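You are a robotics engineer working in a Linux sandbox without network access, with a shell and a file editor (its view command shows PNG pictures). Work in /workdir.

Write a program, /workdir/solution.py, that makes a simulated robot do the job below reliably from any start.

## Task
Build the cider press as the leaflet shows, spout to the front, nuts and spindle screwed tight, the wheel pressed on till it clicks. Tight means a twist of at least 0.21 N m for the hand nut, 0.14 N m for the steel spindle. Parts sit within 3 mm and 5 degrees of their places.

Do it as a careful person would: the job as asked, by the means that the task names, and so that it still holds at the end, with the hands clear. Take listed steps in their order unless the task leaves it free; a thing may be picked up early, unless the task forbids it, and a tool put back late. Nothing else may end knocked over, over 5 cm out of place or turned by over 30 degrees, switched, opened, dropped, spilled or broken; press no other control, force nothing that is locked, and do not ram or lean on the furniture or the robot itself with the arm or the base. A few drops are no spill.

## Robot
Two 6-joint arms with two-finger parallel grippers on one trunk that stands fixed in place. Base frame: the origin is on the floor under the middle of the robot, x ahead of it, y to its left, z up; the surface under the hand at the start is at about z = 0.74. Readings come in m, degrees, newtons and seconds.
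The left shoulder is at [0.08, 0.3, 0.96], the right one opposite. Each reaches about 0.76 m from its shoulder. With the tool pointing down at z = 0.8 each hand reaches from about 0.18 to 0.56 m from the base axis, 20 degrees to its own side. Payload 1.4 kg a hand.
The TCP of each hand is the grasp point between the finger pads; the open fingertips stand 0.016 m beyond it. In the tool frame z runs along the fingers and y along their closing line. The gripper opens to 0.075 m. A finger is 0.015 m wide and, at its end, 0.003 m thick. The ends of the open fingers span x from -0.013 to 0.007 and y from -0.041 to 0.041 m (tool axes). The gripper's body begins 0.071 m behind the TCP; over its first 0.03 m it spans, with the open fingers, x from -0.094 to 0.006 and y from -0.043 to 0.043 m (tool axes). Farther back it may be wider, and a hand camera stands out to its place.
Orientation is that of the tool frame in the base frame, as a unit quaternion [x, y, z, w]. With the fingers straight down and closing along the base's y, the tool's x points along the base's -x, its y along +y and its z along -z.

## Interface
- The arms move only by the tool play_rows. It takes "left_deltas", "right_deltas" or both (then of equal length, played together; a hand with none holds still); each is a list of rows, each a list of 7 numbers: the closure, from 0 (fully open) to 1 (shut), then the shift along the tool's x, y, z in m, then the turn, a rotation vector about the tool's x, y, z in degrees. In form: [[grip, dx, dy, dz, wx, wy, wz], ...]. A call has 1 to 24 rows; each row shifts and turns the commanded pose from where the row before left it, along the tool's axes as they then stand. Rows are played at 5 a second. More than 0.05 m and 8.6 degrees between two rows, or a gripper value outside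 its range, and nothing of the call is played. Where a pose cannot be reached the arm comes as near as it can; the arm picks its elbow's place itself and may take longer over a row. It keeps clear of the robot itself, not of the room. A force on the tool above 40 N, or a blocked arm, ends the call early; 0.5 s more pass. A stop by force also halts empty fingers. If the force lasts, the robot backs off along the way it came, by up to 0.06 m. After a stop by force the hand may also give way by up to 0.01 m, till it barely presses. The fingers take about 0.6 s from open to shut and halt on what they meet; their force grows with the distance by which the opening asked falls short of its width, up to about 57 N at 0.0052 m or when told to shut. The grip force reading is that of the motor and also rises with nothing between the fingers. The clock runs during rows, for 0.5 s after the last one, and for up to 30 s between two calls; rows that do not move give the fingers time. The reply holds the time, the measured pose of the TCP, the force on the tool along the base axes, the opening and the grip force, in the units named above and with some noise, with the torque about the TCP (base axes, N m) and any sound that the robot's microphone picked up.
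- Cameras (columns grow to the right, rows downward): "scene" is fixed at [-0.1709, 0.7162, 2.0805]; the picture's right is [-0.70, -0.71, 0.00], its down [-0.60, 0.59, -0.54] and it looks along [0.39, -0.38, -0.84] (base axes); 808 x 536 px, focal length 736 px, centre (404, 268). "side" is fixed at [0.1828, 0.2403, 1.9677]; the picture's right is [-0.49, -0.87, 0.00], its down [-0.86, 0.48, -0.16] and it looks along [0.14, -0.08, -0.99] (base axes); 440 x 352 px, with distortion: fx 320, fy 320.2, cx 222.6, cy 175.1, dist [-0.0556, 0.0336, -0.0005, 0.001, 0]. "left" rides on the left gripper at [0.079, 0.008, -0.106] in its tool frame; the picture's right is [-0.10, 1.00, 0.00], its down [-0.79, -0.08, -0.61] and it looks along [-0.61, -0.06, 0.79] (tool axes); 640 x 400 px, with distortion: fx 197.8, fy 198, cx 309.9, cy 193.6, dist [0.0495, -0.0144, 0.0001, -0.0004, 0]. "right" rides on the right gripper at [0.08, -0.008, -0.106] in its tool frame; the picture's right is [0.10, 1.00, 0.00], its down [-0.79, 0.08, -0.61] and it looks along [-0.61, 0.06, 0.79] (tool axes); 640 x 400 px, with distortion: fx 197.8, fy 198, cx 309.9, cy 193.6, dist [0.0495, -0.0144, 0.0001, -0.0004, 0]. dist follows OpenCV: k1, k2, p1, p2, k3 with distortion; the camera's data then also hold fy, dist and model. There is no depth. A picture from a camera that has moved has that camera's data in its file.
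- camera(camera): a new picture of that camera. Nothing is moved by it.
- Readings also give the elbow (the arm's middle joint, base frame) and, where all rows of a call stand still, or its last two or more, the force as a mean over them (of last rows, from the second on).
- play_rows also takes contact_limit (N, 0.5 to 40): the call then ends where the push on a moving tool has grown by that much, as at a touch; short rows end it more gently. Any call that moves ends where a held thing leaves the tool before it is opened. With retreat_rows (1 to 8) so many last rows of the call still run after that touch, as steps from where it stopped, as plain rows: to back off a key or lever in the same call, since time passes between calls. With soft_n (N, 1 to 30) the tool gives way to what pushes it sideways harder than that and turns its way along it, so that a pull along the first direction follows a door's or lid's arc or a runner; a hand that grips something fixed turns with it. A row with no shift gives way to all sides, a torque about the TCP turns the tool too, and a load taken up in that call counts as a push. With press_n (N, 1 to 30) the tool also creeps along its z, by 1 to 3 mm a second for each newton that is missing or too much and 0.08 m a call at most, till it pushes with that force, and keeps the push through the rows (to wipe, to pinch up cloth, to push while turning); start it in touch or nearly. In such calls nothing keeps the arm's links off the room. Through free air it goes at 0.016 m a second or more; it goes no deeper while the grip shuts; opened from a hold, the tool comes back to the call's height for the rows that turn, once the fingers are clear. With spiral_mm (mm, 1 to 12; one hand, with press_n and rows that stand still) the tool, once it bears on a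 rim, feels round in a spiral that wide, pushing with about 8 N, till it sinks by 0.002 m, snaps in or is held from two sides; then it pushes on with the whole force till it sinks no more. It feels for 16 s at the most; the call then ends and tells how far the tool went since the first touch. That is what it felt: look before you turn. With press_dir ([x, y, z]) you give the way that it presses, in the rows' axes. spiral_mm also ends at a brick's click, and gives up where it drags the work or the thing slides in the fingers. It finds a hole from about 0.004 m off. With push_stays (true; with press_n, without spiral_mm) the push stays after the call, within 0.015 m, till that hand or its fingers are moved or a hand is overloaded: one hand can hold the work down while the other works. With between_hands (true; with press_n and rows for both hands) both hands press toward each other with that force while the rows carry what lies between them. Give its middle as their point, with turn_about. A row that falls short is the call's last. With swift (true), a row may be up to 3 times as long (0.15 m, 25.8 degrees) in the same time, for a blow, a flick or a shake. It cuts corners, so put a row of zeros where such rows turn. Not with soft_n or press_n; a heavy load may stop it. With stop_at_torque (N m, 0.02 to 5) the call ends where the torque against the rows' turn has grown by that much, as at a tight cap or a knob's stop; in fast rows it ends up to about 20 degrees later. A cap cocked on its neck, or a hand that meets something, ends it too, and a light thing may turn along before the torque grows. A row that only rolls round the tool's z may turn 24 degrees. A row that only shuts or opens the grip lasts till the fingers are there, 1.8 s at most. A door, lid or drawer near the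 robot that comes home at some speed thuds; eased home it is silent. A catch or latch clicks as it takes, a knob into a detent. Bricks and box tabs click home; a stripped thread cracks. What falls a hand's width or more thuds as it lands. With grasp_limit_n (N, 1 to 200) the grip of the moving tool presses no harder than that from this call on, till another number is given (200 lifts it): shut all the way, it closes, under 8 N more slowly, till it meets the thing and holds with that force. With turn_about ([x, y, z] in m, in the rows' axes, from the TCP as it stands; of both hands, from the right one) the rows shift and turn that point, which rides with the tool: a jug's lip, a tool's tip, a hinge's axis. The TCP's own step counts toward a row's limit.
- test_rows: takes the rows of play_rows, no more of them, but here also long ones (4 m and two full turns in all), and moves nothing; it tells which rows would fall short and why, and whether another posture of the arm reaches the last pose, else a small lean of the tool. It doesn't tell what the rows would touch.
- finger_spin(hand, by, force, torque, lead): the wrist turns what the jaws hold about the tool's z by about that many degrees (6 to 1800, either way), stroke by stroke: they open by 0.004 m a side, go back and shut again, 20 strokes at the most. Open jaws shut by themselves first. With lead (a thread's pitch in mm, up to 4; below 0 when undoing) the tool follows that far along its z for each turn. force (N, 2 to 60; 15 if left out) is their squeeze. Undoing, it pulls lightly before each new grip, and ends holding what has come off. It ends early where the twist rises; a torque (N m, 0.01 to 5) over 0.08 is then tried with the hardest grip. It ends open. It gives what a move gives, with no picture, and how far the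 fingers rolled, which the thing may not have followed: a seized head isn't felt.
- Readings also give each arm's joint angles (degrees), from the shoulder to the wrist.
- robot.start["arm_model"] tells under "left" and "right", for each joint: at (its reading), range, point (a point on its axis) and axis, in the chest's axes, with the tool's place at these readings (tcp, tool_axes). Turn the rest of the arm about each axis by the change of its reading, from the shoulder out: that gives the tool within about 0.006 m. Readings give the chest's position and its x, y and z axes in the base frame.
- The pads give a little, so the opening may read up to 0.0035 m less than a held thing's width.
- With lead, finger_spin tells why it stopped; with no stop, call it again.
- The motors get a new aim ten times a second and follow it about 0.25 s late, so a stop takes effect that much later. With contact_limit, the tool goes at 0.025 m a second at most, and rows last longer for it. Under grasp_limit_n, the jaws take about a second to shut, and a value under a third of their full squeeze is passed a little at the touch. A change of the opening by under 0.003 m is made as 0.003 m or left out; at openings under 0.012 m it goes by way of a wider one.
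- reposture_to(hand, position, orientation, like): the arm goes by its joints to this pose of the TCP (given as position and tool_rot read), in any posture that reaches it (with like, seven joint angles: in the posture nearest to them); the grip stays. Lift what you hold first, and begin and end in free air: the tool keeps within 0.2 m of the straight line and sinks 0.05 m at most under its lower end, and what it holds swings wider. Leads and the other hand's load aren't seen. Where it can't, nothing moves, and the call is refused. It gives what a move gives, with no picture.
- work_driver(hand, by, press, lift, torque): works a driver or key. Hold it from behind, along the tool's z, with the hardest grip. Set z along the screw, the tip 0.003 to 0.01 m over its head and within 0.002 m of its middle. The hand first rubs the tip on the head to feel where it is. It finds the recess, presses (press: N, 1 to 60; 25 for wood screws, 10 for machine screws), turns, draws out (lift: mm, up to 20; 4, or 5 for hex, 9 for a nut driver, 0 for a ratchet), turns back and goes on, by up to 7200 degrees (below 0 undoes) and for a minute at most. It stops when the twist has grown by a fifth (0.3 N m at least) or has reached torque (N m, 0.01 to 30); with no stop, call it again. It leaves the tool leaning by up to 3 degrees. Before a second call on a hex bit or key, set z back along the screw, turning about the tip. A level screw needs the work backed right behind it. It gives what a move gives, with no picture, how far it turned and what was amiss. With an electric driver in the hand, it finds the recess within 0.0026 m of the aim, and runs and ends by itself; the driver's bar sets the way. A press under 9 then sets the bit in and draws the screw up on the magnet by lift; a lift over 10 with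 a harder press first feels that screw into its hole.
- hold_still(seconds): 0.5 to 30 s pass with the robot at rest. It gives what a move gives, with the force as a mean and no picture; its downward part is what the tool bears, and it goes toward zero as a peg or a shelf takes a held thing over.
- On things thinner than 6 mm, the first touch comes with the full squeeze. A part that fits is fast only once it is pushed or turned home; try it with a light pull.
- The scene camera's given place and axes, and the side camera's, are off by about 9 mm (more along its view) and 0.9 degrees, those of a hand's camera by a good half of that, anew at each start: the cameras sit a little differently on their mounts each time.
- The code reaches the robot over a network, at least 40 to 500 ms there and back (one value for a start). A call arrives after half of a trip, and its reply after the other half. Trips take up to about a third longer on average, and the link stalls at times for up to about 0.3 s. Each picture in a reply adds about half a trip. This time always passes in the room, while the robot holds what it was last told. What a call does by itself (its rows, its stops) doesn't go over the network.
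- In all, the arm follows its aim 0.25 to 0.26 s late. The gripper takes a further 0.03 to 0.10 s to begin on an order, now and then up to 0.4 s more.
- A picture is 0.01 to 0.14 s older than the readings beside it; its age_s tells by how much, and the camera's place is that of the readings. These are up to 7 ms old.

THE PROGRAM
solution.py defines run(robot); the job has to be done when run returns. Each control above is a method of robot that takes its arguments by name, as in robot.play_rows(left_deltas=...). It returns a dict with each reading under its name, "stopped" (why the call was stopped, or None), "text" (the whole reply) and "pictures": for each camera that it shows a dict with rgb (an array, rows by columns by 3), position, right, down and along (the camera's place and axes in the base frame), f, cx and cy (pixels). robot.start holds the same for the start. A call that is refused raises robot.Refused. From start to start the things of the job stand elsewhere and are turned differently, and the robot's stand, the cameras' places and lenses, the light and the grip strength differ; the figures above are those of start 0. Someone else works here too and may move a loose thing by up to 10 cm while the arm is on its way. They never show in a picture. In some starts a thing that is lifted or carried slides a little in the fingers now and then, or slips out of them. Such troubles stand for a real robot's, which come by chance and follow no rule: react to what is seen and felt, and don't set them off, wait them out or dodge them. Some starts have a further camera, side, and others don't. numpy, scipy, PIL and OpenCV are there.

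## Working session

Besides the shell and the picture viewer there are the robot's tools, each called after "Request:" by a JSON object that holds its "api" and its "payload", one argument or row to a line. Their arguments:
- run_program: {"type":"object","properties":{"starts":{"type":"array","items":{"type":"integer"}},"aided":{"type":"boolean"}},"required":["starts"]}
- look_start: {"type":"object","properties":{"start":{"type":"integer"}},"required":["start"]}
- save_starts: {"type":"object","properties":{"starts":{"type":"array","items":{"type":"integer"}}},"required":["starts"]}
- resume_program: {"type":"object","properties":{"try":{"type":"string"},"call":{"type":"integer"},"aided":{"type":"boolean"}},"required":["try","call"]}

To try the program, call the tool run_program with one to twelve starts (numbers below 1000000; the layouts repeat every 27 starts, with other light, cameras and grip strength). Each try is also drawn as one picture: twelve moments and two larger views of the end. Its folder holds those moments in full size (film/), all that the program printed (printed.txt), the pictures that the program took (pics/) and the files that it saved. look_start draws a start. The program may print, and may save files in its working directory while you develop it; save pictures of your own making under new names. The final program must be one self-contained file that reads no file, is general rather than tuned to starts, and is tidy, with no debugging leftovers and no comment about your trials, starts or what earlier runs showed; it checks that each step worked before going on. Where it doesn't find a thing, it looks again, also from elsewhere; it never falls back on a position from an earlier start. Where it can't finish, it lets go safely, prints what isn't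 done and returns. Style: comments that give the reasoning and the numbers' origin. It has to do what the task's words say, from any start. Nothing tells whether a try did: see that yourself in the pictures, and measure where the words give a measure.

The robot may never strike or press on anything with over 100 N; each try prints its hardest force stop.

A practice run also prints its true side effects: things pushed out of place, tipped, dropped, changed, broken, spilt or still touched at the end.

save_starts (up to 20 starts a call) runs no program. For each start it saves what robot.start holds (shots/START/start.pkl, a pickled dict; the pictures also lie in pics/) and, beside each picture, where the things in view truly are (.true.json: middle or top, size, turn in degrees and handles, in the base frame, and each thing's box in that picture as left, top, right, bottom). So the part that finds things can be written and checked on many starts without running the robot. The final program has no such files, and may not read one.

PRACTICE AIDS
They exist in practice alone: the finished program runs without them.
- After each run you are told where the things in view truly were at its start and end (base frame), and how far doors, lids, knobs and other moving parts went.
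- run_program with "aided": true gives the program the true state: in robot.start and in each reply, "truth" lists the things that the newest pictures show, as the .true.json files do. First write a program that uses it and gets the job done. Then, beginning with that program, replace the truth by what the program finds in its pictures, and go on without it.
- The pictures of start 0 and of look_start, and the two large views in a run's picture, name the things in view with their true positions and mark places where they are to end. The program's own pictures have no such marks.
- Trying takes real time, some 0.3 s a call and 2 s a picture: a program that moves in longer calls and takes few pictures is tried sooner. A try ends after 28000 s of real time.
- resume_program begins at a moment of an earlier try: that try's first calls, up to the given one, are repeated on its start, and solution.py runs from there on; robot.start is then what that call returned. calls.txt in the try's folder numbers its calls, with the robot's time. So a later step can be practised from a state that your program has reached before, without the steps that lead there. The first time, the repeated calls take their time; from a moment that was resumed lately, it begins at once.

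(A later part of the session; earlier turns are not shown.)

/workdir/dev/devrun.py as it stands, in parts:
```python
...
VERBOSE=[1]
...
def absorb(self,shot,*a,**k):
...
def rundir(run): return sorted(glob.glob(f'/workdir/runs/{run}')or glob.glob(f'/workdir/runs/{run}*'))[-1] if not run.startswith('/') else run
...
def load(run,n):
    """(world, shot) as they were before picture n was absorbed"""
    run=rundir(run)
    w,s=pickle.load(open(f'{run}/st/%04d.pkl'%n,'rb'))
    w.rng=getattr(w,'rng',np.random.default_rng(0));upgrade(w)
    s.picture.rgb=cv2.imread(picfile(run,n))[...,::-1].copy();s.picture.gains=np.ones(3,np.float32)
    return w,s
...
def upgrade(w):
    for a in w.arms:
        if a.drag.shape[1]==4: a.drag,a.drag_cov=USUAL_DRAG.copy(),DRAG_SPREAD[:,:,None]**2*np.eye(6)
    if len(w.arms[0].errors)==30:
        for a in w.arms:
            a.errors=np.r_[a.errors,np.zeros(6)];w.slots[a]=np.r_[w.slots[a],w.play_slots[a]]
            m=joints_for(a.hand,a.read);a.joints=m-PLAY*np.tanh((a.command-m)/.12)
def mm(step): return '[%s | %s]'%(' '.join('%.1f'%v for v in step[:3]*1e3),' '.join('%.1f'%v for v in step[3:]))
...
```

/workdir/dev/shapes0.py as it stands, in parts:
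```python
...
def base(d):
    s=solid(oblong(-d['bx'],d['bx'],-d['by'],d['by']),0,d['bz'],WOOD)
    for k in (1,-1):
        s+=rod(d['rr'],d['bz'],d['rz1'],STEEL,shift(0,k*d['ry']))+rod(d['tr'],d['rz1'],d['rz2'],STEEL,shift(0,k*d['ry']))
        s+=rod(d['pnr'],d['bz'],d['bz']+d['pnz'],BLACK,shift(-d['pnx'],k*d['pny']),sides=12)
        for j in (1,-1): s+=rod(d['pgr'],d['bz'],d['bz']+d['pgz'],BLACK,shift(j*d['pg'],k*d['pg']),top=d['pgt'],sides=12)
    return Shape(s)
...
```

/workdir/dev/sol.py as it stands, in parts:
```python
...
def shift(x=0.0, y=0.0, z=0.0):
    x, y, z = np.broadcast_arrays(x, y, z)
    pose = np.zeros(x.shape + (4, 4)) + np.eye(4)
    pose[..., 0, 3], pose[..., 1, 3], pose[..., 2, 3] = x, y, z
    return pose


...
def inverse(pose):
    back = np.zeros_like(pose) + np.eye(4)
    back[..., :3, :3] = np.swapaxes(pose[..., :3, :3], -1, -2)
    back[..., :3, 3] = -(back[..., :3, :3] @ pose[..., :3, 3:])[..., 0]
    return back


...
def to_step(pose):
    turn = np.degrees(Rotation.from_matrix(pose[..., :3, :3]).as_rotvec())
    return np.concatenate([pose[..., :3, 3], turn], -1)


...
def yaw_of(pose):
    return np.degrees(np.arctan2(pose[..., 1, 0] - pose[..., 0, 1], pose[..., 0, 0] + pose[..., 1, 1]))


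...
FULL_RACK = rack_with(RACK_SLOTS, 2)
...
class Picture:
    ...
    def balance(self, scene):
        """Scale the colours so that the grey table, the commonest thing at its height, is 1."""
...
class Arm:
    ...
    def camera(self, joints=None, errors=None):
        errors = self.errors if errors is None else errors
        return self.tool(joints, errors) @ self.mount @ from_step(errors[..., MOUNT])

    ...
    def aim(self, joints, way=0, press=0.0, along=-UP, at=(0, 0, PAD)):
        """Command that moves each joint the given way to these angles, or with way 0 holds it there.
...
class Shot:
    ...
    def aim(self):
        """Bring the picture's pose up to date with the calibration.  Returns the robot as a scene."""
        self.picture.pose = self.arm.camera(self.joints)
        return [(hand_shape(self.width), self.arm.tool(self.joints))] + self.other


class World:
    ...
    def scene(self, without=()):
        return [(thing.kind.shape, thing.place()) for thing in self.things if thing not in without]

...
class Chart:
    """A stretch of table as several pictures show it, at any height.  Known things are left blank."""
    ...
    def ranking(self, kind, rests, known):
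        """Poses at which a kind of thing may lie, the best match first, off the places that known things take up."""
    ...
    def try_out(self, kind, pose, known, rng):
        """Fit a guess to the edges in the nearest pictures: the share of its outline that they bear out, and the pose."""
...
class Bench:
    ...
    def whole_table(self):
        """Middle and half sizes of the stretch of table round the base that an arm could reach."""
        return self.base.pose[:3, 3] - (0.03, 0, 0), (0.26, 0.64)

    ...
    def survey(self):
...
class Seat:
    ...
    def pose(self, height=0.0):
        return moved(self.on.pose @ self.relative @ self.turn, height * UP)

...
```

```bash
cd /workdir; head -30 runs/045_start350/log.txt | cut -c1-200; cat runs/045_start350/printed.txt | head; for r in runs/045_start*; do echo $r $(head -14 $r/log.txt | grep -oE "(rack of staves|beam|hoop|ring|ram|wheel|cup|nut|pan|spindle) 0\.[0-9]+" | tr '\n' ' '); done; cat dev/src/40_vision.py | sed -n 150,270p
```

```text
  #10 l cam 20.1mm 1.69° (0.1s) bas73/230
  #13 l cam 27.2mm 4.01° (0.1s) bas100/226
  #16 l cam 8.1mm 0.59° (0.0s) bas84/251
  #20 l cam 9.9mm 2.49° (0.0s) bas81/219
  #23 l cam 20.9mm 2.74° (0.0s) bas99/250
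  #26 l cam 10.6mm 0.87° (0.0s) bas100/260
  #29 l cam 8.8mm 0.84° (0.0s) bas99/132
  #32 l cam 1.7mm 0.81° (0.0s) bas99/137
  #35 l cam 1.1mm 0.44° (0.0s) 
  #38 l cam 0.0mm 0.00° (0.0s) 
  #43 r cam 8.3mm 0.63° (0.1s) bas99/184
  #47 r cam 6.4mm 0.52° (0.1s) bas98/275
  #50 r cam 3.1mm 0.77° (0.0s) bas100/240
  #54 r cam 1.4mm 0.19° (0.0s) bas100/118
  #57 r cam 1.2mm 0.35° (0.0s) bas100/227
  #60 r cam 0.7mm 0.17° (0.0s) bas100/265
  #63 r cam 0.6mm 0.08° (0.0s) bas100/251
  #66 r cam 1.3mm 0.19° (0.0s) bas100/46
  #69 r cam 0.6mm 0.08° (0.0s) 
  #72 r cam 0.0mm 0.00° (0.0s) 
    rack of staves 0.86 72  F [-0.1 -0.4 -0.5] w75.1   
    beam 0.84 72  F [-0.1 -0.4 -0.5] w75.1   
    hoop 0.97 72  F [-0.1 -0.4 -0.5] w75.1   
    ring 0.92 72  F [-0.1 -0.4 -0.5] w75.1   
    ram 0.93 72  F [-0.1 -0.4 -0.5] w75.1   
    wheel 0.75 72  F [-0.1 -0.4 -0.5] w75.1   
    cup 0.95 72  F [-0.1 -0.4 -0.5] w75.1   
    nut 0.93 72  F [-0.1 -0.4 -0.5] w75.1   
    nut 0.78 72  F [-0.1 -0.4 -0.5] w75.1   
  #7 l cam 1.0mm 0.30° (0.2s) bas96/106
nut: the nut is out of reach. | RESULT done 13 failures [(13, 'nut', 9)] time 1667 wait 1102 robot 1175 calls 627 rss 250
runs/045_start332
runs/045_start334
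runs/045_start336
runs/045_start338
runs/045_start339
runs/045_start340
runs/045_start345
runs/045_start346
runs/045_start348
runs/045_start349
runs/045_start350
runs/045_start361
                                       first_hits(picture.pose, rays.reshape(-1, 3), scene))
        hits, distance = apply(picture.pose, rays * depth[..., None]), size(seen[keep])
        slack = 0.002 + 0.022 * distance
        outline = (stuff[0] != stuff[1]) | (which[0] != which[1]) | (np.abs(((hits[1] - hits[0]) * normal).sum(-1)).max(0) > 0.004)
        # A face that is seen at a glance is hit far from its edge, and its crease blurs into the outline beside it.
        own = (which == index) & ((np.abs(depth - distance) < slack)
                                  | (np.abs(((hits - apply(pose, points[keep])) * normal).sum(-1)) < 1e-5))
        blurred = own.all(0) & (np.abs((rays @ picture.pose[:3, :3].T * normal).sum(-1)) < 0.08).any(0)
        shows = (own.any(0) & (own | (depth > distance - slack)).all(0) & (stuff != HIDDEN).all(0) & ~blurred
                 & (outline | ((normal[0] * normal[1]).sum(1) < 0.85)))
        keep = keep[shows]
        self.pixels, self.across, self.stuff = pixels[keep], across[keep], stuff[:, shows]
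        self.outward = -np.diff((which[:, shows] == index).astype(int), axis=0)[0]
        self.mix = CONTRAST[self.stuff[0], self.stuff[1]]
        # Polished steel can mirror the wood beside it, so that pair is not counted on.
        self.sure = self.mix.any(1) & ~np.isin(self.stuff, (STEEL, WOOD)).all(0)
        self.mix[~self.mix.any(1)] = 0.33
        # A pose is judged by the outline, and by its sure part alone if there is enough of that.
        self.telling = outline[shows] & (self.sure | (self.sure.sum() < 0.4 * outline[shows].sum()))
        grade = np.stack([((picture.pixels(seen[keep] + 1e-5 * view[:3, k]) - self.pixels) * self.across).sum(1)
                          for k in range(3)], 1) / 1e-5
        # Pixels across each edge for a step of the shape in its own axes.
        self.slopes = np.c_[grade, np.radians(np.cross(points[keep], grade))]

    def search(self, reach):
        """For each half pixel across each edge: how clear a step of colour peaks there, and exactly where."""
        steps = np.arange(-2 * reach - 4, 2 * reach + 5) / 2
        lines = (self.pixels[:, None, None] + steps[:, None, None] * self.across[:, None, None]
                 + np.array([-0.7, 0.7])[:, None] * (self.across @ QUARTER_TURN)[:, None, None])
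        colour = self.picture.sample(lines).mean(2)
        level = np.einsum("nsc,nc->ns", colour, self.mix)
        by_hue = (self.mix.min(1) * self.mix.max(1) < 0)[:, None]
        # A step is told by ratios, which shading leaves alone, and placed by plain levels, whose blur is
        # even on both sides.
        ratio = np.where(by_hue, 0.6 * level / (colour.mean(2) + 0.15), np.sign(level) * np.log(np.abs(level) + 0.15))
        rise, sharp = (ratio[:, 4:] - ratio[:, :-4])[:, 1:-1], level[:, 2:] - level[:, :-2]
        score = np.where(self.sure[:, None], rise, np.abs(rise))
        peak = (score[:, 1:-1] >= score[:, :-2]) & (score[:, 1:-1] >= score[:, 2:])
        clear = peak * np.maximum(score[:, 1:-1], 0) ** 2 / (score[:, 1:-1] ** 2 + 0.09 ** 2)
        windows = np.lib.stride_tricks.sliding_window_view(sharp[:, 1:-1], 5, 1)
        mass = np.maximum(windows * np.sign(rise[:, 1:-1, None]), 1e-6) ** 3
        # Blur and gamma make the darker or more coloured stuff look 0.3 pixels smaller than it is.
        bias = 0.3 * self.sure * np.sign(self.stuff[0] - self.stuff[1])
        return clear, steps[4:-4] + mass @ (np.arange(-2, 3) / 2) / mass.sum(2) + bias[:, None]


def rough_step(moves, clear, worth, rng):
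    """The step that lays most edges on steps of colour at once; nearest steps alone mislead at thin walls.

    A step is given in units of what is allowed, and `moves` tells how each unit moves each edge point.
    """
    rows = np.arange(len(clear))

    def scores(tries, blur):
        field = cv2.GaussianBlur(clear, (25, 1), blur) * blur * 2.5
        field = np.pad(np.minimum(field, cv2.dilate(clear, np.ones((1, 9)))), ((0, 0), (1, 1)))
        columns = np.clip(np.rint(2 * tries @ moves.T + field.shape[1] // 2), 0, field.shape[1] - 1)
        return field[rows, columns.astype(int)] @ worth

    best = rng.normal(size=(40, 6))
    for blur in (4, 3, 2.5, 2, 1.6):
        tries = np.vstack([np.zeros(6), best, rng.multivariate_normal(best.mean(0), 1.6 * np.cov(best.T), 300)])
        best = tries[np.argsort(0.005 * worth.sum() * (tries ** 2).sum(1) - scores(tries, blur))[:25]]
    # A direction that only a few points tell of (a spout's turn, a stave's swing) is lost in that search.
    best = best[:5].mean(0)
    for k in (5, 4, 3, 2, 1, 0, 1, 2, 3):
        tries = np.tile(best, (142, 1))
        tries[1:, k] = np.linspace(-3.5, 3.5, 141)
        best = tries[np.argmax(scores(tries, 1.6) - 0.25 * tries[:, k] ** 2)]
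    return best


class Match:
    """A shape of a scene matched to a picture, by a step in its own axes with the covariance `allowed`.

    `firm` and `pull` are the normal equations of that step; `share` is the part of its `points`
    outline points that the picture bears out.
    """

    def __init__(self, picture, scene, index, allowed, rng):
        self.points, self.share, self.step = 0, 0.0, np.zeros(6)
        shape, pose = scene[index]
        for first in (True, False):
            start = self.step
            edges = Edges(picture, scene[:index] + [(shape, pose @ from_step(start))] + scene[index + 1:], index)
            if edges.telling.sum() < 8:
                self.points = 0
                return
            # Six independent directions of the step, from the least to the most visible.
            worth, root = np.where(edges.sure, 1, 0.4), np.linalg.cholesky(allowed)
            root = root @ np.linalg.eigh((edges.slopes @ root).T * worth @ edges.slopes @ root)[1]
            moves = edges.slopes @ root
            clear, places = edges.search(int(np.clip(3 * first * size(moves).max(), 4, 30)))
            if first:
                self.step = root @ rough_step(moves, clear, worth, rng)
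            rows = np.arange(len(clear))
            for blur in (1.3, 1.0, 0.8, 0.7):
                misses = places - (edges.slopes @ (self.step - start))[:, None]
                nearest = (clear * np.exp(-0.5 * (misses / blur) ** 2)).argmax(1)
                misses, strength = misses[rows, nearest], clear[rows, nearest]
                weights = 2 * worth * strength / (1 + (misses / blur) ** 2) ** 2
                # The whole outline may look 0.4 pixels too wide, which must not pass for nearness.
                swell = weights * edges.outward
                weighted = edges.slopes.T * weights - np.outer(swell @ edges.slopes, swell) / (swell @ edges.outward + 6)
                self.firm = weighted @ edges.slopes
                self.pull = weighted @ misses + self.firm @ self.step
                self.step = allowed @ np.linalg.solve(np.eye(6) + self.firm @ allowed, self.pull)
            found = (strength > 0.22) & (np.abs(misses) < 1.1)
            self.points, self.share = edges.telling.sum(), found[edges.telling].mean()
            if np.abs(edges.slopes @ self.step).max() < 2:
                break
        # Nothing is learned of a direction whose own points are hardly borne out: a third would be by chance.
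        self.support = (worth * found) @ moves ** 2 / (worth @ moves ** 2 + 1e-9)
        vague = root * np.clip(0.5 - self.support, 0, None) * 20
        eased = np.linalg.inv(np.eye(6) + self.firm @ vague @ vague.T)
        self.firm, self.pull = eased @ self.firm, eased @ self.pull

    def gain(self, cov, tie, error):
        """Kalman gain for `pull`, where `tie` turns the filter's numbers into the step and `error` is the picture's own."""
        eased = np.linalg.inv(np.eye(6) + self.firm @ error)
        return cov @ tie.T @ np.linalg.inv(np.eye(6) + eased @ self.firm @ tie @ cov @ tie.T) @ eased
```

```bash
cd /workdir/dev; cat > t52.py <<'E'
from devrun import *
VERBOSE[0]=0
def shots_of(run):
    b=pickle.load(open(run+'/snap/survey.pkl','rb'));n=b.arms[0].robot;shots=[]
    upgrade(b.world)
    for f in sorted(glob.glob(run+'/st/*.pkl')):
        k=int(os.path.basename(f)[:4])
        if k>n: break
        _,s=load(run,k);s.arm=[a for a in b.arms if a.hand==s.arm.hand][0];shots.append(s)
    return b,shots
if __name__=='__main__':
    run=rundir(sys.argv[1]);b,shots=shots_of(run);w=b.world
    known=w.scene(w.things[1:])
    for s in shots: s.picture.balance(known+s.aim())
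    c=Chart(shots,known,*b.whole_table())
    for p in itertools.islice(c.ranking(FULL_RACK,FULL_RACK.rests,known),10):
        s,q=c.try_out(FULL_RACK,p,known,b.rng);print((p[:3,3]*1e3).round(),round(yaw_of(p)),'->%.2f'%s,(q[:3,3]*1e3).round(),round(yaw_of(q)))
        if 0:
          for d in (-.054,.054):
            s,r=c.try_out(FULL_RACK,q@shift(d),known,b.rng);print('     ->%.2f'%s,(r[:3,3]*1e3).round(),round(yaw_of(r)))
    print([ (s.n,(s.picture.pose[:3,3]*1e3).round()) for s in shots])
E
python t52.py 045_start348; ls ../runs/045_start348; cat ../runs/045_start348/printed.txt | tail -5
```

```text
[ 320. -155.  740.] 98 ->0.87 [ 320. -158.  740.] 96
[ 653. -320.  740.] 169 ->0.12 [ 653. -320.  740.] 169
[ 314. -104.  740.] 94 ->0.52 [ 314. -104.  740.] 96
[ 326. -209.  740.] 98 ->0.54 [ 327. -211.  740.] 97
[ 629. -311.  740.] 165 ->0.12 [ 629. -311.  740.] 165
[ 644. -344.  740.] 142 ->0.09 [ 644. -344.  740.] 142
[488.  52. 740.] 176 ->0.00 [488.  52. 740.] 176
[ 674. -335.  740.] 172 ->0.19 [ 674. -335.  740.] 172
[ 347. -143.  740.] 116 ->0.11 [ 347. -143.  740.] 116
[ 647. -293.  740.] 135 ->0.07 [ 647. -293.  740.] 135
[(7, array([ 317.,  269., 1100.])), (10, array([ 194.,  171., 1103.])), (13, array([ 424.,   55., 1080.])), (17, array([ 453.,  296., 1108.])), (21, array([ 257.,  107., 1101.])), (24, array([ 203.,  152., 1094.])), (27, array([ 231.,  287., 1108.])), (30, array([ 333.,  282., 1072.])), (33, array([ 338.,  468., 1073.])), (36, array([ 247.,  486., 1076.])), (42, array([ 344., -154., 1108.])), (45, array([ 184., -103., 1084.])), (48, array([ 184.,   54., 1161.])), (51, array([ 289.,    1., 1058.])), (54, array([ 360.,  -14., 1080.])), (58, array([ 328.,  -46., 1079.])), (62, array([ 544.,  -96., 1104.])), (66, array([ 209.,   93., 1077.])),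 (70, array([ 394., -151., 1100.])), (73, array([ 450., -123., 1094.])), (77, array([ 206.,  171., 1082.])), (80, array([ 340.,  132., 1096.])), (83, array([ 247.,  193., 1061.])), (86, array([ 220.,  -18., 1102.])), (89, array([ 201., -110., 1075.])), (92, array([ 283.,  -94., 1047.])), (95, array([ 307., -286., 1064.])), (98, array([ 314., -244., 1083.]))]
calls.txt
film
film.png
follow.pkl
log.txt
pics
printed.txt
snap
solution.py
st
stave: the stave is not where it was. | stave: the cup was not found. | stave: the stave was not found. | stave: the cup was not found. | stave: the stave is not where it was. | ... | !! call 1900 heard snap  | LATE BUILT | RESULT done 12 failures [(2, 'stave', 1), (5, 'stave', 3), (10, 'spindle', 1)] time 4403 wait 3725 robot 4036  rss 263
```

```bash
cd /workdir/dev; cat > t52.py <<'E'
from devrun import *
VERBOSE[0]=0
def shots_of(run):
    """world and shots as they were when the first chart was made"""
    b=pickle.load(open(run+'/snap/survey.pkl','rb'));n=b.arms[0].robot;shots=[];last=None
    ks=[int(os.path.basename(f)[:4]) for f in sorted(glob.glob(run+'/st/*.pkl'))];ks=[k for k in ks if k<=n]
    first=[]
    for k in ks:
        w,s=load(run,k)
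        if len(w.things)==1: first.append((w,s))
        else: shots.append(s)
    first.sort(key=lambda p:p[1].n);w,s=first[-1];w.absorb(s)
    allshots=sorted([s for _,s in first]+[s for s in shots if s.n<=first[-1][1].n],key=lambda s:s.n)
    for s in allshots:
        s.arm=[a for a in w.arms if a.hand==s.arm.hand][0]
    return b,w,allshots
if __name__=='__main__':
    run=rundir(sys.argv[1]);b,w,shots=shots_of(run)
    known=w.scene();print(len(shots),w.things[0].pose[:3,3],b.base.pose[:3,3])
    for s in shots: s.picture.balance(known+s.aim())
    c=Chart(shots,known,*b.whole_table())
    for p in itertools.islice(c.ranking(FULL_RACK,FULL_RACK.rests,known),10):
        s,q=c.try_out(FULL_RACK,p,known,b.rng);print((p[:3,3]*1e3).round(),round(yaw_of(p)),'->%.2f'%s,(q[:3,3]*1e3).round(),round(yaw_of(q)))
    for s in shots:
        a=[x for x in b.arms if x.hand==s.arm.hand][0];print(s.n,mm(to_step(inverse(s.picture.pose)@a.camera(s.joints))),s.picture.gains)
E
python t52.py 045_start348; sed -n 1,60p src/40_vision.py
```

```text
28 [0.49 0.15 0.74] [0.49 0.15 0.74]
[ 320. -155.  740.] 98 ->0.86 [ 319. -158.  740.] 96
[ 653. -320.  740.] 169 ->0.11 [ 653. -320.  740.] 169
[ 326. -209.  740.] 98 ->0.54 [ 325. -211.  740.] 96
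[ 314. -104.  740.] 94 ->0.52 [ 313. -104.  740.] 96
[ 629. -311.  740.] 165 ->0.13 [ 629. -311.  740.] 165
[ 644. -344.  740.] 142 ->0.16 [ 644. -344.  740.] 142
[488.  52. 740.] 176 ->0.00 [488.  52. 740.] 176
[ 674. -335.  740.] 172 ->0.17 [ 674. -335.  740.] 172
[422. 121. 740.] 90 ->0.00 [422. 121. 740.] 90
[ 347. -143.  740.] 116 ->0.09 [ 347. -143.  740.] 116
7 [-0.3 0.9 -0.0 | 0.2 0.1 0.0] [0.01 0.01 0.01]
10 [0.6 1.0 -0.2 | 0.2 0.1 -0.0] [0.01 0.01 0.01]
13 [-0.4 0.5 0.3 | 0.2 0.2 0.1] [0.01 0.01 0.01]
17 [0.2 0.4 -0.5 | 0.2 -0.0 -0.1] [0.01 0.01 0.01]
21 [-0.8 0.5 0.0 | 0.1 0.1 0.0] [0.01 0.01 0.01]
24 [-0.5 1.1 -0.1 | 0.1 0.1 0.0] [0.01 0.01 0.01]
27 [-0.2 1.2 -0.1 | 0.2 0.1 0.0] [0.01 0.01 0.01]
30 [-0.5 0.8 -0.1 | 0.2 0.1 0.1] [0.01 0.01 0.01]
33 [-0.6 0.6 -0.1 | 0.3 0.1 0.0] [0.01 0.01 0.01]
36 [-0.7 0.8 -0.3 | 0.3 0.1 0.0] [0.01 0.01 0.01]
42 [-0.4 -0.0 -0.0 | 0.0 -0.0 -0.1] [0.01 0.   0.  ]
45 [0.4 0.9 0.2 | 0.1 0.0 -0.1] [0.01 0.01 0.01]
48 [1.0 0.4 0.1 | 0.2 0.0 -0.1] [0.01 0.01 0.01]
51 [0.3 -0.0 0.4 | 0.0 0.1 -0.1] [0.01 0.01 0.  ]
54 [0.3 -0.2 0.1 | -0.0 -0.0 -0.1] [0.01 0.   0.  ]
58 [-0.1 0.5 0.4 | 0.1 -0.0 -0.1] [0.01 0.01 0.  ]
62 [0.1 -0.6 -0.4 | 0.1 -0.0 -0.2] [0.01 0.   0.  ]
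66 [0.6 0.4 -0.2 | 0.2 -0.0 -0.1] [0.01 0.01 0.  ]
70 [0.0 -0.3 -0.7 | 0.1 -0.0 -0.2] [0.01 0.01 0.01]
73 [0.2 -0.3 -0.4 | 0.0 -0.0 -0.1] [0.01 0.01 0.  ]
77 [0.5 0.0 0.0 | 0.2 0.0 -0.1] [0.01 0.01 0.01]
80 [0.6 0.2 0.3 | 0.2 0.0 -0.1] [0.01 0.01 0.  ]
83 [0.5 -0.0 -0.1 | 0.2 0.0 -0.1] [0.01 0.01 0.01]
86 [0.2 0.5 0.3 | 0.1 0.0 -0.1] [0.01 0.01 0.01]
89 [0.1 0.7 0.3 | 0.1 0.1 -0.1] [0.01 0.01 0.01]
92 [0.5 0.6 0.4 | 0.2 0.1 -0.1] [0.01 0.01 0.01]
95 [0.1 0.7 1.0 | 0.1 0.1 -0.1] [0.01 0.01 0.01]
98 [0.2 1.0 0.7 | 0.1 0.0 -0.1] [0.01 0.01 0.01]
# --------------------------------------------------------------------------------------
# Pictures, and finding the edges of shapes in them.
# --------------------------------------------------------------------------------------


class Picture:
    """A picture with its lens.  Camera axes: x to the right, y down, z along the view."""

    def __init__(self, data):
        self.rgb, self.gains = np.ascontiguousarray(data["rgb"], np.uint8), np.ones(3, np.float32)
        self.focal = np.array([data["f"], data.get("fy", data["f"])], float)
        # The given centre counts from a pixel's corner, this program from its middle.
        self.centre = np.array([data["cx"], data["cy"]], float) - 0.5
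        self.dist = np.array(data.get("dist", np.zeros(5)), float)
        self.pose = pose_of(Rotation.from_matrix(np.array([data["right"], data["down"], data["along"]]).T),
                            data["position"])

    def _bend(self, flat):
        k1, k2, p1, p2, k3 = self.dist
        x, y = flat[..., 0], flat[..., 1]
        # The polynomial holds only within the picture, whose corners lie at r2 = 3.7.
        r2 = np.minimum(x * x + y * y, 3.8)
        gain = 1 + r2 * (k1 + r2 * (k2 + r2 * k3))
        return np.stack([x * gain + 2 * p1 * x * y + p2 * (r2 + 2 * x * x),
                         y * gain + 2 * p2 * x * y + p1 * (r2 + 2 * y * y)], -1)

    def pixels(self, points):
        """Pixels of points given in the camera's axes."""
        flat = np.clip(points[..., :2] / np.maximum(points[..., 2:], 1e-4), -20, 20)
        return self._bend(flat) * self.focal + self.centre

    def rays(self, pixels):
        bent = (np.asarray(pixels, float) - self.centre) / self.focal
        flat = bent.copy()
        for _ in range(5):
            flat += bent - self._bend(flat)
        return unit(np.concatenate([flat, np.ones_like(flat[..., :1])], -1))

    def inside(self, pixels, border=3):
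        rows, columns = self.rgb.shape[:2]
        return ((pixels > border) & (pixels < np.array([columns, rows]) - 1 - border)).all(-1)

    def sample(self, pixels, layer=None):
        """The balanced colours at these pixels, or the values of a layer of the picture's size."""
        grid = pixels.reshape(len(pixels), -1, 2).astype(np.float32)
        found = cv2.remap(self.rgb if layer is None else layer, grid, None, cv2.INTER_LINEAR, borderMode=cv2.BORDER_REPLICATE)
        return found.reshape(*pixels.shape[:-1], 3) * self.gains if layer is None else found.reshape(pixels.shape[:-1])

    def likeness(self, stuff):
        """How much each pixel looks like a stuff, from 0 to 1; for steel its brightness instead."""
        red, green, blue = (layer * gain + 0.04 for layer, gain in zip(cv2.split(self.rgb), self.gains))
        bright = (red + green + blue) / 3
        if stuff == STEEL:
            return 2.5 * np.log(bright + 0.1)

        def ramp(value, low, high):
            return np.clip((value - low) / (high - low), 0, 1)

        redness, warmth = (red - green) / red, (green - blue) / green
        if stuff == BLACK:
```

```bash
cd /workdir/dev; sed -n 60,110p src/40_vision.py; cat > t53.py <<'E'
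from t52 import *
run=rundir(sys.argv[1]);b,w,shots=shots_of(run)
known=w.scene()
for s in shots:
    w0,s0=pickle.load(open(f'{run}/st/%04d.pkl'%s.n,'rb'))
    s.picture.balance(known+s.aim());print(s.n,len(w0.things),(s0.picture.gains*255).round(2),(s.picture.gains*255).round(2))
print([(t.kind.name,(t.pose[:3,3]*1e3).round(),round(yaw_of(t.pose))) for t in pickle.load(open(f'{run}/st/0042.pkl','rb'))[0].things[:3]])
E
python t53.py 045_start348; grep -n "^survey" ../runs/045_start348/log.txt
```

```text
        if stuff == BLACK:
            return (1 - ramp(bright, 0.42, 0.62)) * (1 - ramp(redness, 0.15, 0.3))
        painted = ramp(redness - 0.9 * warmth, 0.2, 0.42)
        return painted if stuff == RED else ramp(warmth, 0.14, 0.3) * ramp(redness, 0.08, 0.2) * (1 - painted)

    def grid(self, step):
        rows, columns = self.rgb.shape[:2]
        return np.stack(np.meshgrid(np.arange(step // 2, columns, step), np.arange(step // 2, rows, step)), -1)

    def uncovered(self, scene):
        """1 for the pixels that show nothing of this scene, or something else in front of its wood, else 0."""
        grid = self.grid(4)
        _, stuff, _, which = first_hits(self.pose, self.rays(grid.reshape(-1, 2)), scene)

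        def spread(mask):
            grown = cv2.dilate(mask.reshape(grid.shape[:2]).astype(np.float32), np.ones((3, 3)))
            return cv2.resize(grown, self.rgb.shape[1::-1])

        strange = (1 - spread(stuff != WOOD)) * (1 - self.likeness(WOOD))
        strange = cv2.dilate(cv2.erode(strange, np.ones((3, 3))), np.ones((13, 13)))
        return np.maximum(1 - spread(which >= 0), strange * (1 - spread(stuff == HIDDEN)))

    def balance(self, scene):
        """Scale the colours so that the grey table, the commonest thing at its height, is 1."""
        grid = self.grid(10).reshape(-1, 2)
        rays = self.rays(grid)
        depth, _, _, which = first_hits(self.pose, rays, scene)
        hit = apply(self.pose, rays * depth[:, None])
        colour = self.rgb[grid[:, 1], grid[:, 0]] * self.gains
        plain = (np.ptp(colour, axis=1) < 0.38 * colour.max(1)) & (colour.mean(1) > 0.55 * np.percentile(colour, 85))
        table = plain & (which < 0) & (np.abs(hit[:, 0] - 0.6) < 0.22) & (np.abs(hit[:, 1] - 0.05) < 0.6)
        self.gains = self.gains / np.median(colour[table if table.sum() > 25 else plain if plain.any() else ~plain], 0)


def first_hits(camera, rays, scene):
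    """What rays from the camera meet in a scene on the table: distance, stuff, normal, which shape."""
    rays = rays @ camera[:3, :3].T
    depth = np.minimum((TABLE_Z - camera[2, 3]) / np.minimum(rays[:, 2], -1e-3), 5.0)
    stuff, which, normal = np.full(len(rays), GREY), np.full(len(rays), -1), np.tile(UP, (len(rays), 1))
    for index, (shape, pose) in enumerate(scene):
        ray, distance, met, face = shape.cast(apply(inverse(pose), camera[:3, 3]), rays @ pose[:3, :3])
        nearer = distance < depth[ray]
        ray = ray[nearer]
        depth[ray], stuff[ray], which[ray] = distance[nearer], met[nearer], index
        normal[ray] = face[nearer] @ pose[:3, :3].T
    return depth, stuff, normal, which


def contrast_table():
    """For each pair of stuffs a mix of red, green and blue that rises from the first to the second.

7 1 [2.11 2.24 2.55] [2.11 2.24 2.52]
10 1 [1.96 2.07 2.34] [1.95 2.06 2.32]
13 1 [1.84 1.93 2.2 ] [1.85 1.95 2.2 ]
17 1 [255. 255. 255.] [1.96 2.06 2.34]
21 1 [255. 255. 255.] [1.8  1.88 2.12]
24 1 [255. 255. 255.] [1.82 1.93 2.18]
27 1 [255. 255. 255.] [1.95 2.07 2.34]
30 1 [255. 255. 255.] [1.95 2.06 2.32]
33 1 [255. 255. 255.] [1.83 1.93 2.2 ]
36 1 [255. 255. 255.] [1.88 1.99 2.28]
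42 18 [1.98 1.76 1.61] [1.62 1.15 1.05]
45 18 [2.22 1.81 1.67] [2.38 1.73 1.62]
48 1 [2.22 1.68 1.48] [2.41 1.9  1.74]
51 1 [1.83 1.29 1.19] [1.83 1.29 1.19]
54 18 [1.76 1.23 1.13] [1.76 1.23 1.13]
58 18 [2.14 1.96 2.55] [1.86 1.31 1.21]
62 18 [2.2  1.96 2.28] [1.6  1.14 1.05]
66 18 [2.07 1.9  1.83] [1.85 1.29 1.19]
70 18 [2.14 1.98 2.45] [1.89 1.36 1.31]
73 18 [2.2  1.99 2.38] [1.78 1.28 1.21]
77 1 [2.16 1.57 1.43] [2.16 1.55 1.42]
80 1 [255. 255. 255.] [1.99 1.39 1.26]
83 1 [255. 255. 255.] [2.01 1.55 1.38]
86 1 [255. 255. 255.] [2.28 1.83 1.78]
89 1 [255. 255. 255.] [2.34 1.78 1.66]
92 1 [255. 255. 255.] [2.48 1.85 1.81]
95 1 [255. 255. 255.] [2.8  2.02 1.9 ]
98 1 [255. 255. 255.] [2.34 1.57 1.36]
[('base', array([487., 155., 740.]), 1), ('rack', array([ 328., -217.,  740.]), 97), ('stave', array([ 363., -295.,  748.]), 97)]
116:survey base[487 155] rack[ 326 -212] beam[310 124] hoop[676 -30] ring[581 456] ram[ 668 -326] wheel[507 664] cup[335 -70] nut[397 632] nut[307 329] pan[377 474] spindle[445 -91]
```

```bash
cd /workdir/dev; cat > t54.py <<'E'
from devrun import *
VERBOSE[0]=0
def chroma(g): return np.log(g[[0,2]]/g[1])
for run in sorted(glob.glob('/workdir/runs/04[05]_start*'))+sorted(glob.glob('/workdir/runs/037_start*')):
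    ks=[int(os.path.basename(f)[:4]) for f in sorted(glob.glob(run+'/st/*.pkl'))]
    if not ks: continue
    out={}
    for k in ks[:24]+ks[24::len(ks)//25+1]:
        try: w,s=load(run,k)
        except Exception as e: continue
        p=s.picture;sc=w.scene()+s.aim()
        p.balance(sc);g1=p.gains.copy();p.balance(sc);p.balance(sc);g3=p.gains.copy()
        grid=p.grid(10).reshape(-1,2);c=p.rgb[grid[:,1],grid[:,0]].astype(float);br=c.mean(1)>.55*np.percentile(c,85)
        p.gains=(1/np.median(c[br],0)).astype(np.float32);g0=p.gains.copy();p.balance(sc);g2=p.gains.copy()
        out.setdefault(s.arm.hand,[]).append([chroma(g) for g in (g1,g0,g2)])
    for h,v in out.items():
        v=np.array(v);m=np.median(v[:,2],0);e=np.abs(v-m).max(2)
        print(run[-12:],h[0],len(v),m.round(2),'old bad',(e[:,0]>.08).sum(),'%.2f'%e[:,0].max(),'| grey bad',(e[:,1]>.08).sum(),'%.2f'%e[:,1].max(),'| new bad',(e[:,2]>.08).sum(),'%.2f'%e[:,2].max(),flush=True)
E
timeout 550 python t54.py
```

```text
040_start189 l 33 [-0.09  0.07] old bad 0 0.02 | grey bad 1 0.09 | new bad 0 0.02
040_start189 r 14 [-0.09  0.08] old bad 0 0.01 | grey bad 0 0.07 | new bad 0 0.01
040_start191 l 29 [-0.09  0.17] old bad 0 0.02 | grey bad 2 0.11 | new bad 0 0.02
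040_start191 r 18 [-0.09  0.16] old bad 1 0.08 | grey bad 2 0.16 | new bad 1 0.08
040_start192 l 29 [-0.06  0.11] old bad 0 0.02 | grey bad 0 0.08 | new bad 0 0.02
040_start192 r 18 [-0.04  0.08] old bad 0 0.02 | grey bad 0 0.08 | new bad 0 0.02
040_start194 l 21 [-0.11  0.14] old bad 0 0.02 | grey bad 1 0.10 | new bad 0 0.02
040_start194 r 26 [-0.1   0.13] old bad 1 0.09 | grey bad 2 0.10 | new bad 1 0.10
040_start195 l 34 [-0.02  0.1 ] old bad 0 0.02 | grey bad 7 0.11 | new bad 0 0.02
040_start195 r 14 [-0.09  0.12] old bad 0 0.02 | grey bad 1 0.09 | new bad 0 0.04
040_start197 l 25 [-0.04  0.11] old bad 0 0.06 | grey bad 2 0.09 | new bad 0 0.02
040_start197 r 23 [-0.06  0.13] old bad 1 0.14 | grey bad 3 0.19 | new bad 3 0.16
040_start198 l 29 [-0.06  0.11] old bad 0 0.02 | grey bad 1 0.10 | new bad 0 0.02
040_start198 r 18 [-0.05  0.1 ] old bad 0 0.02 | grey bad 0 0.08 | new bad 0 0.02
040_start200 l 24 [-0.08  0.12] old bad 0 0.02 | grey bad 0 0.07 | new bad 0 0.02
040_start200 r 23 [-0.06  0.1 ] old bad 0 0.02 | grey bad 1 0.09 | new bad 0 0.03
040_start202 l 34 [-0.06  0.12] old bad 0 0.03 | grey bad 3 0.09 | new bad 0 0.03
040_start202 r 13 [-0.06  0.13] old bad 0 0.08 | grey bad 2 0.08 | new bad 2 0.08
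040_start204 l 28 [-0.08  0.14] old bad 0 0.02 | grey bad 1 0.10 | new bad 0 0.02
040_start204 r 17 [-0.1   0.14] old bad 0 0.02 | grey bad 2 0.09 | new bad 0 0.02
040_start209 l 28 [-0.04  0.11] old bad 0 0.04 | grey bad 3 0.10 | new bad 0 0.03
040_start209 r 19 [-0.01  0.09] old bad 0 0.03 | grey bad 2 0.15 | new bad 1 0.08
040_start214 l 32 [-0.14  0.14] old bad 0 0.03 | grey bad 2 0.13 | new bad 0 0.03
040_start214 r 15 [-0.08  0.1 ] old bad 0 0.02 | grey bad 1 0.09 | new bad 0 0.02
045_start332 l 27 [-0.08  0.12] old bad 2 0.09 | grey bad 4 0.09 | new bad 2 0.09
045_start332 r 20 [-0.08  0.11] old bad 1 0.12 | grey bad 7 0.12 | new bad 1 0.13
045_start334 l 29 [-0.07  0.03] old bad 0 0.08 | grey bad 1 0.09 | new bad 0 0.07
045_start334 r 19 [-0.09  0.04] old bad 0 0.07 | grey bad 4 0.10 | new bad 0 0.08
045_start336 l 30 [-0.09  0.12] old bad 0 0.01 | grey bad 1 0.10 | new bad 0 0.01
045_start336 r 18 [-0.05  0.11] old bad 0 0.01 | grey bad 1 0.09 | new bad 0 0.02
045_start338 l 23 [-0.07  0.08] old bad 0 0.05 | grey bad 1 0.12 | new bad 0 0.05
045_start338 r 23 [-0.08  0.1 ] old bad 0 0.02 | grey bad 1 0.17 | new bad 0 0.03
045_start339 l 21 [-0.04  0.1 ] old bad 0 0.01 | grey bad 0 0.08 | new bad 0 0.02
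045_start339 r 27 [-0.1   0.14] old bad 0 0.02 | grey bad 2 0.10 | new bad 0 0.02
045_start340 l 28 [-0.08  0.11] old bad 0 0.01 | grey bad 0 0.07 | new bad 0 0.01
045_start340 r 19 [-0.07  0.12] old bad 0 0.02 | grey bad 0 0.08 | new bad 0 0.02
045_start345 l 27 [-0.1  0.1] old bad 0 0.02 | grey bad 2 0.11 | new bad 0 0.03
045_start345 r 20 [-0.08  0.08] old bad 1 0.08 | grey bad 3 0.09 | new bad 1 0.09
045_start346 l 26 [-0.07  0.1 ] old bad 0 0.07 | grey bad 4 0.11 | new bad 1 0.08
045_start346 r 21 [-0.08  0.1 ] old bad 0 0.02 | grey bad 0 0.08 | new bad 0 0.02
045_start348 l 29 [-0.05  0.12] old bad 0 0.01 | grey bad 0 0.06 | new bad 0 0.01
045_start348 r 19 [ 0.39 -0.15] old bad 8 0.19 | grey bad 1 0.09 | new bad 0 0.01
045_start349 l 29 [-0.05  0.1 ] old bad 0 0.02 | grey bad 3 0.10 | new bad 0 0.02
045_start349 r 17 [-0.03  0.08] old bad 0 0.05 | grey bad 2 0.11 | new bad 0 0.05
045_start350 l 24 [-0.03  0.11] old bad 0 0.02 | grey bad 0 0.07 | new bad 0 0.02
045_start350 r 20 [-0.05  0.07] old bad 0 0.01 | grey bad 0 0.08 | new bad 0 0.01
045_start361 l 27 [-0.1   0.17] old bad 0 0.07 | grey bad 0 0.08 | new bad 0 0.07
045_start361 r 21 [-0.07  0.14] old bad 0 0.04 | grey bad 5 0.11 | new bad 0 0.05
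037_start164 l 37 [-0.06  0.07] old bad 0 0.02 | grey bad 8 0.13 | new bad 0 0.02
037_start164 r 11 [-0.09  0.09] old bad 0 0.02 | grey bad 1 0.10 | new bad 0 0.01
037_start166 l 25 [-0.07  0.12] old bad 0 0.07 | grey bad 2 0.11 | new bad 0 0.07
037_start166 r 21 [-0.09  0.13] old bad 0 0.01 | grey bad 1 0.12 | new bad 0 0.03
037_start167 l 20 [-0.06  0.04] old bad 0 0.02 | grey bad 1 0.09 | new bad 0 0.02
037_start167 r 28 [-0.06  0.06] old bad 0 0.03 | grey bad 5 0.13 | new bad 0 0.03
037_start170 l 21 [-0.08  0.11] old bad 0 0.02 | grey bad 1 0.11 | new bad 0 0.03
037_start170 r 26 [-0.07  0.09] old bad 0 0.03 | grey bad 2 0.13 | new bad 0 0.04
037_start172 l 21 [-0.02  0.11] old bad 0 0.02 | grey bad 4 0.09 | new bad 0 0.02
037_start172 r 21 [-0.05  0.1 ] old bad 3 0.10 | grey bad 4 0.14 | new bad 3 0.10
037_start173 l 18 [-0.05  0.1 ] old bad 0 0.02 | grey bad 1 0.09 | new bad 0 0.02
037_start173 r 26 [-0.05  0.09] old bad 0 0.02 | grey bad 0 0.08 | new bad 0 0.02
037_start175 l 30 [-0.09  0.2 ] old bad 0 0.04 | grey bad 4 0.13 | new bad 0 0.04
037_start175 r 13 [-0.11  0.18] old bad 0 0.03 | grey bad 0 0.07 | new bad 0 0.03
037_start176 l 26 [-0.01  0.06] old bad 0 0.07 | grey bad 2 0.10 | new bad 0 0.07
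037_start176 r 22 [-0.02  0.06] old bad 0 0.05 | grey bad 2 0.10 | new bad 0 0.05
037_start177 l 26 [-0.1   0.09] old bad 0 0.02 | grey bad 0 0.08 | new bad 0 0.02
037_start177 r 20 [-0.12  0.09] old bad 4 0.09 | grey bad 6 0.23 | new bad 3 0.09
037_start178 l 26 [-0.07  0.11] old bad 0 0.03 | grey bad 1 0.09 | new bad 0 0.03
037_start178 r 21 [-0.07  0.07] old bad 0 0.03 | grey bad 2 0.09 | new bad 0 0.03
037_start184 l 30 [-0.05  0.1 ] old bad 0 0.07 | grey bad 1 0.08 | new bad 0 0.07
037_start184 r 18 [-0.06  0.11] old bad 0 0.02 | grey bad 0 0.08 | new bad 0 0.02
037_start187 l 34 [-0.06  0.09] old bad 0 0.02 | grey bad 5 0.10 | new bad 0 0.02
037_start187 r 14 [-0.06  0.08] old bad 0 0.01 | grey bad 0 0.08 | new bad 0 0.02
```

```bash
cd /workdir; ls shots | wc -l; ls shots/$(ls shots | head -1) shots/$(ls shots | head -1)/pics; cat > dev/t55.py <<'E'
import glob,cv2,numpy as np,re
rows=[]
for f in sorted(glob.glob('/workdir/shots/*/pics/*_left.png')+glob.glob('/workdir/shots/*/pics/*_right.png')+glob.glob('/workdir/runs/*/pics/000_left.png')+glob.glob('/workdir/runs/*/pics/000_right.png')):
    key=(int(re.findall(r'(\d+)/pics',f)[0]),f.split('_')[-1][0])
    if key in [r[0] for r in rows]: continue
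    im=cv2.imread(f)[...,::-1].astype(np.float32);c=im[::5,::5].reshape(-1,3);br=c.mean(1)>.55*np.percentile(c,85);m=np.median(c[br],0)
    g=im.mean(2);res=g-cv2.medianBlur(g,5);noise=np.median(np.abs(res))*1.48
    gr=np.hypot(cv2.Sobel(g,-1,1,0),cv2.Sobel(g,-1,0,1));gs=cv2.GaussianBlur(g,(0,0),2);gr2=np.hypot(cv2.Sobel(gs,-1,1,0),cv2.Sobel(gs,-1,0,1));top=gr2>np.percentile(gr2,98)
    rows.append((key,np.log(m[1]/m[0]),np.log(m[1]/m[2]),m.mean(),noise,np.percentile(gr[top],80)/np.percentile(gr2[top],80),(c.max(1)>=254).mean()))
print(len(rows))
for k,name in enumerate(['r','b','bright','noise','sharp','clip'],1):
    s=sorted(rows,key=lambda r:r[k]);print(name,'med %.2f'%s[len(s)//2][k],' '.join('%d%s:%.2f'%(*r[0],r[k]) for r in s[:5]+s[-5:]))
E
python dev/t55.py
```

```text
31
shots/0:
pics
start.pkl

shots/0/pics:
000_left.json
000_left.png
000_left.true.json
000_right.json
000_right.png
000_right.true.json
000_scene.json
000_scene.png
000_scene.true.json
000_side.json
000_side.png
000_side.true.json
194
r med -0.10 17r:-0.25 226r:-0.24 284r:-0.21 280r:-0.20 226l:-0.19 52l:-0.02 4l:-0.02 289l:-0.01 291l:0.01 348r:0.33
b med 0.15 348r:-0.09 289l:0.05 287r:0.06 287l:0.06 117r:0.07 10r:0.27 226r:0.27 224r:0.27 175r:0.28 280r:0.29
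bright med 133.00 284r:94.00 118r:98.00 194r:98.67 18l:99.33 10r:100.00 195l:171.33 230l:172.00 338l:173.00 23l:186.00 336l:187.33
noise med 0.99 118r:0.49 177r:0.49 202r:0.49 282l:0.49 282r:0.49 288r:2.47 293l:2.47 361r:2.47 19r:2.47 4r:2.47
sharp med 2.19 20l:1.71 271l:1.74 282r:1.76 197l:1.77 271r:1.79 274r:2.54 289l:2.57 293r:2.60 166r:2.63 4r:2.66
clip med 0.00 11l:0.00 11r:0.00 16l:0.00 0l:0.00 0r:0.00 338l:0.02 9l:0.05 13r:0.06 338r:0.07 8l:0.08
```

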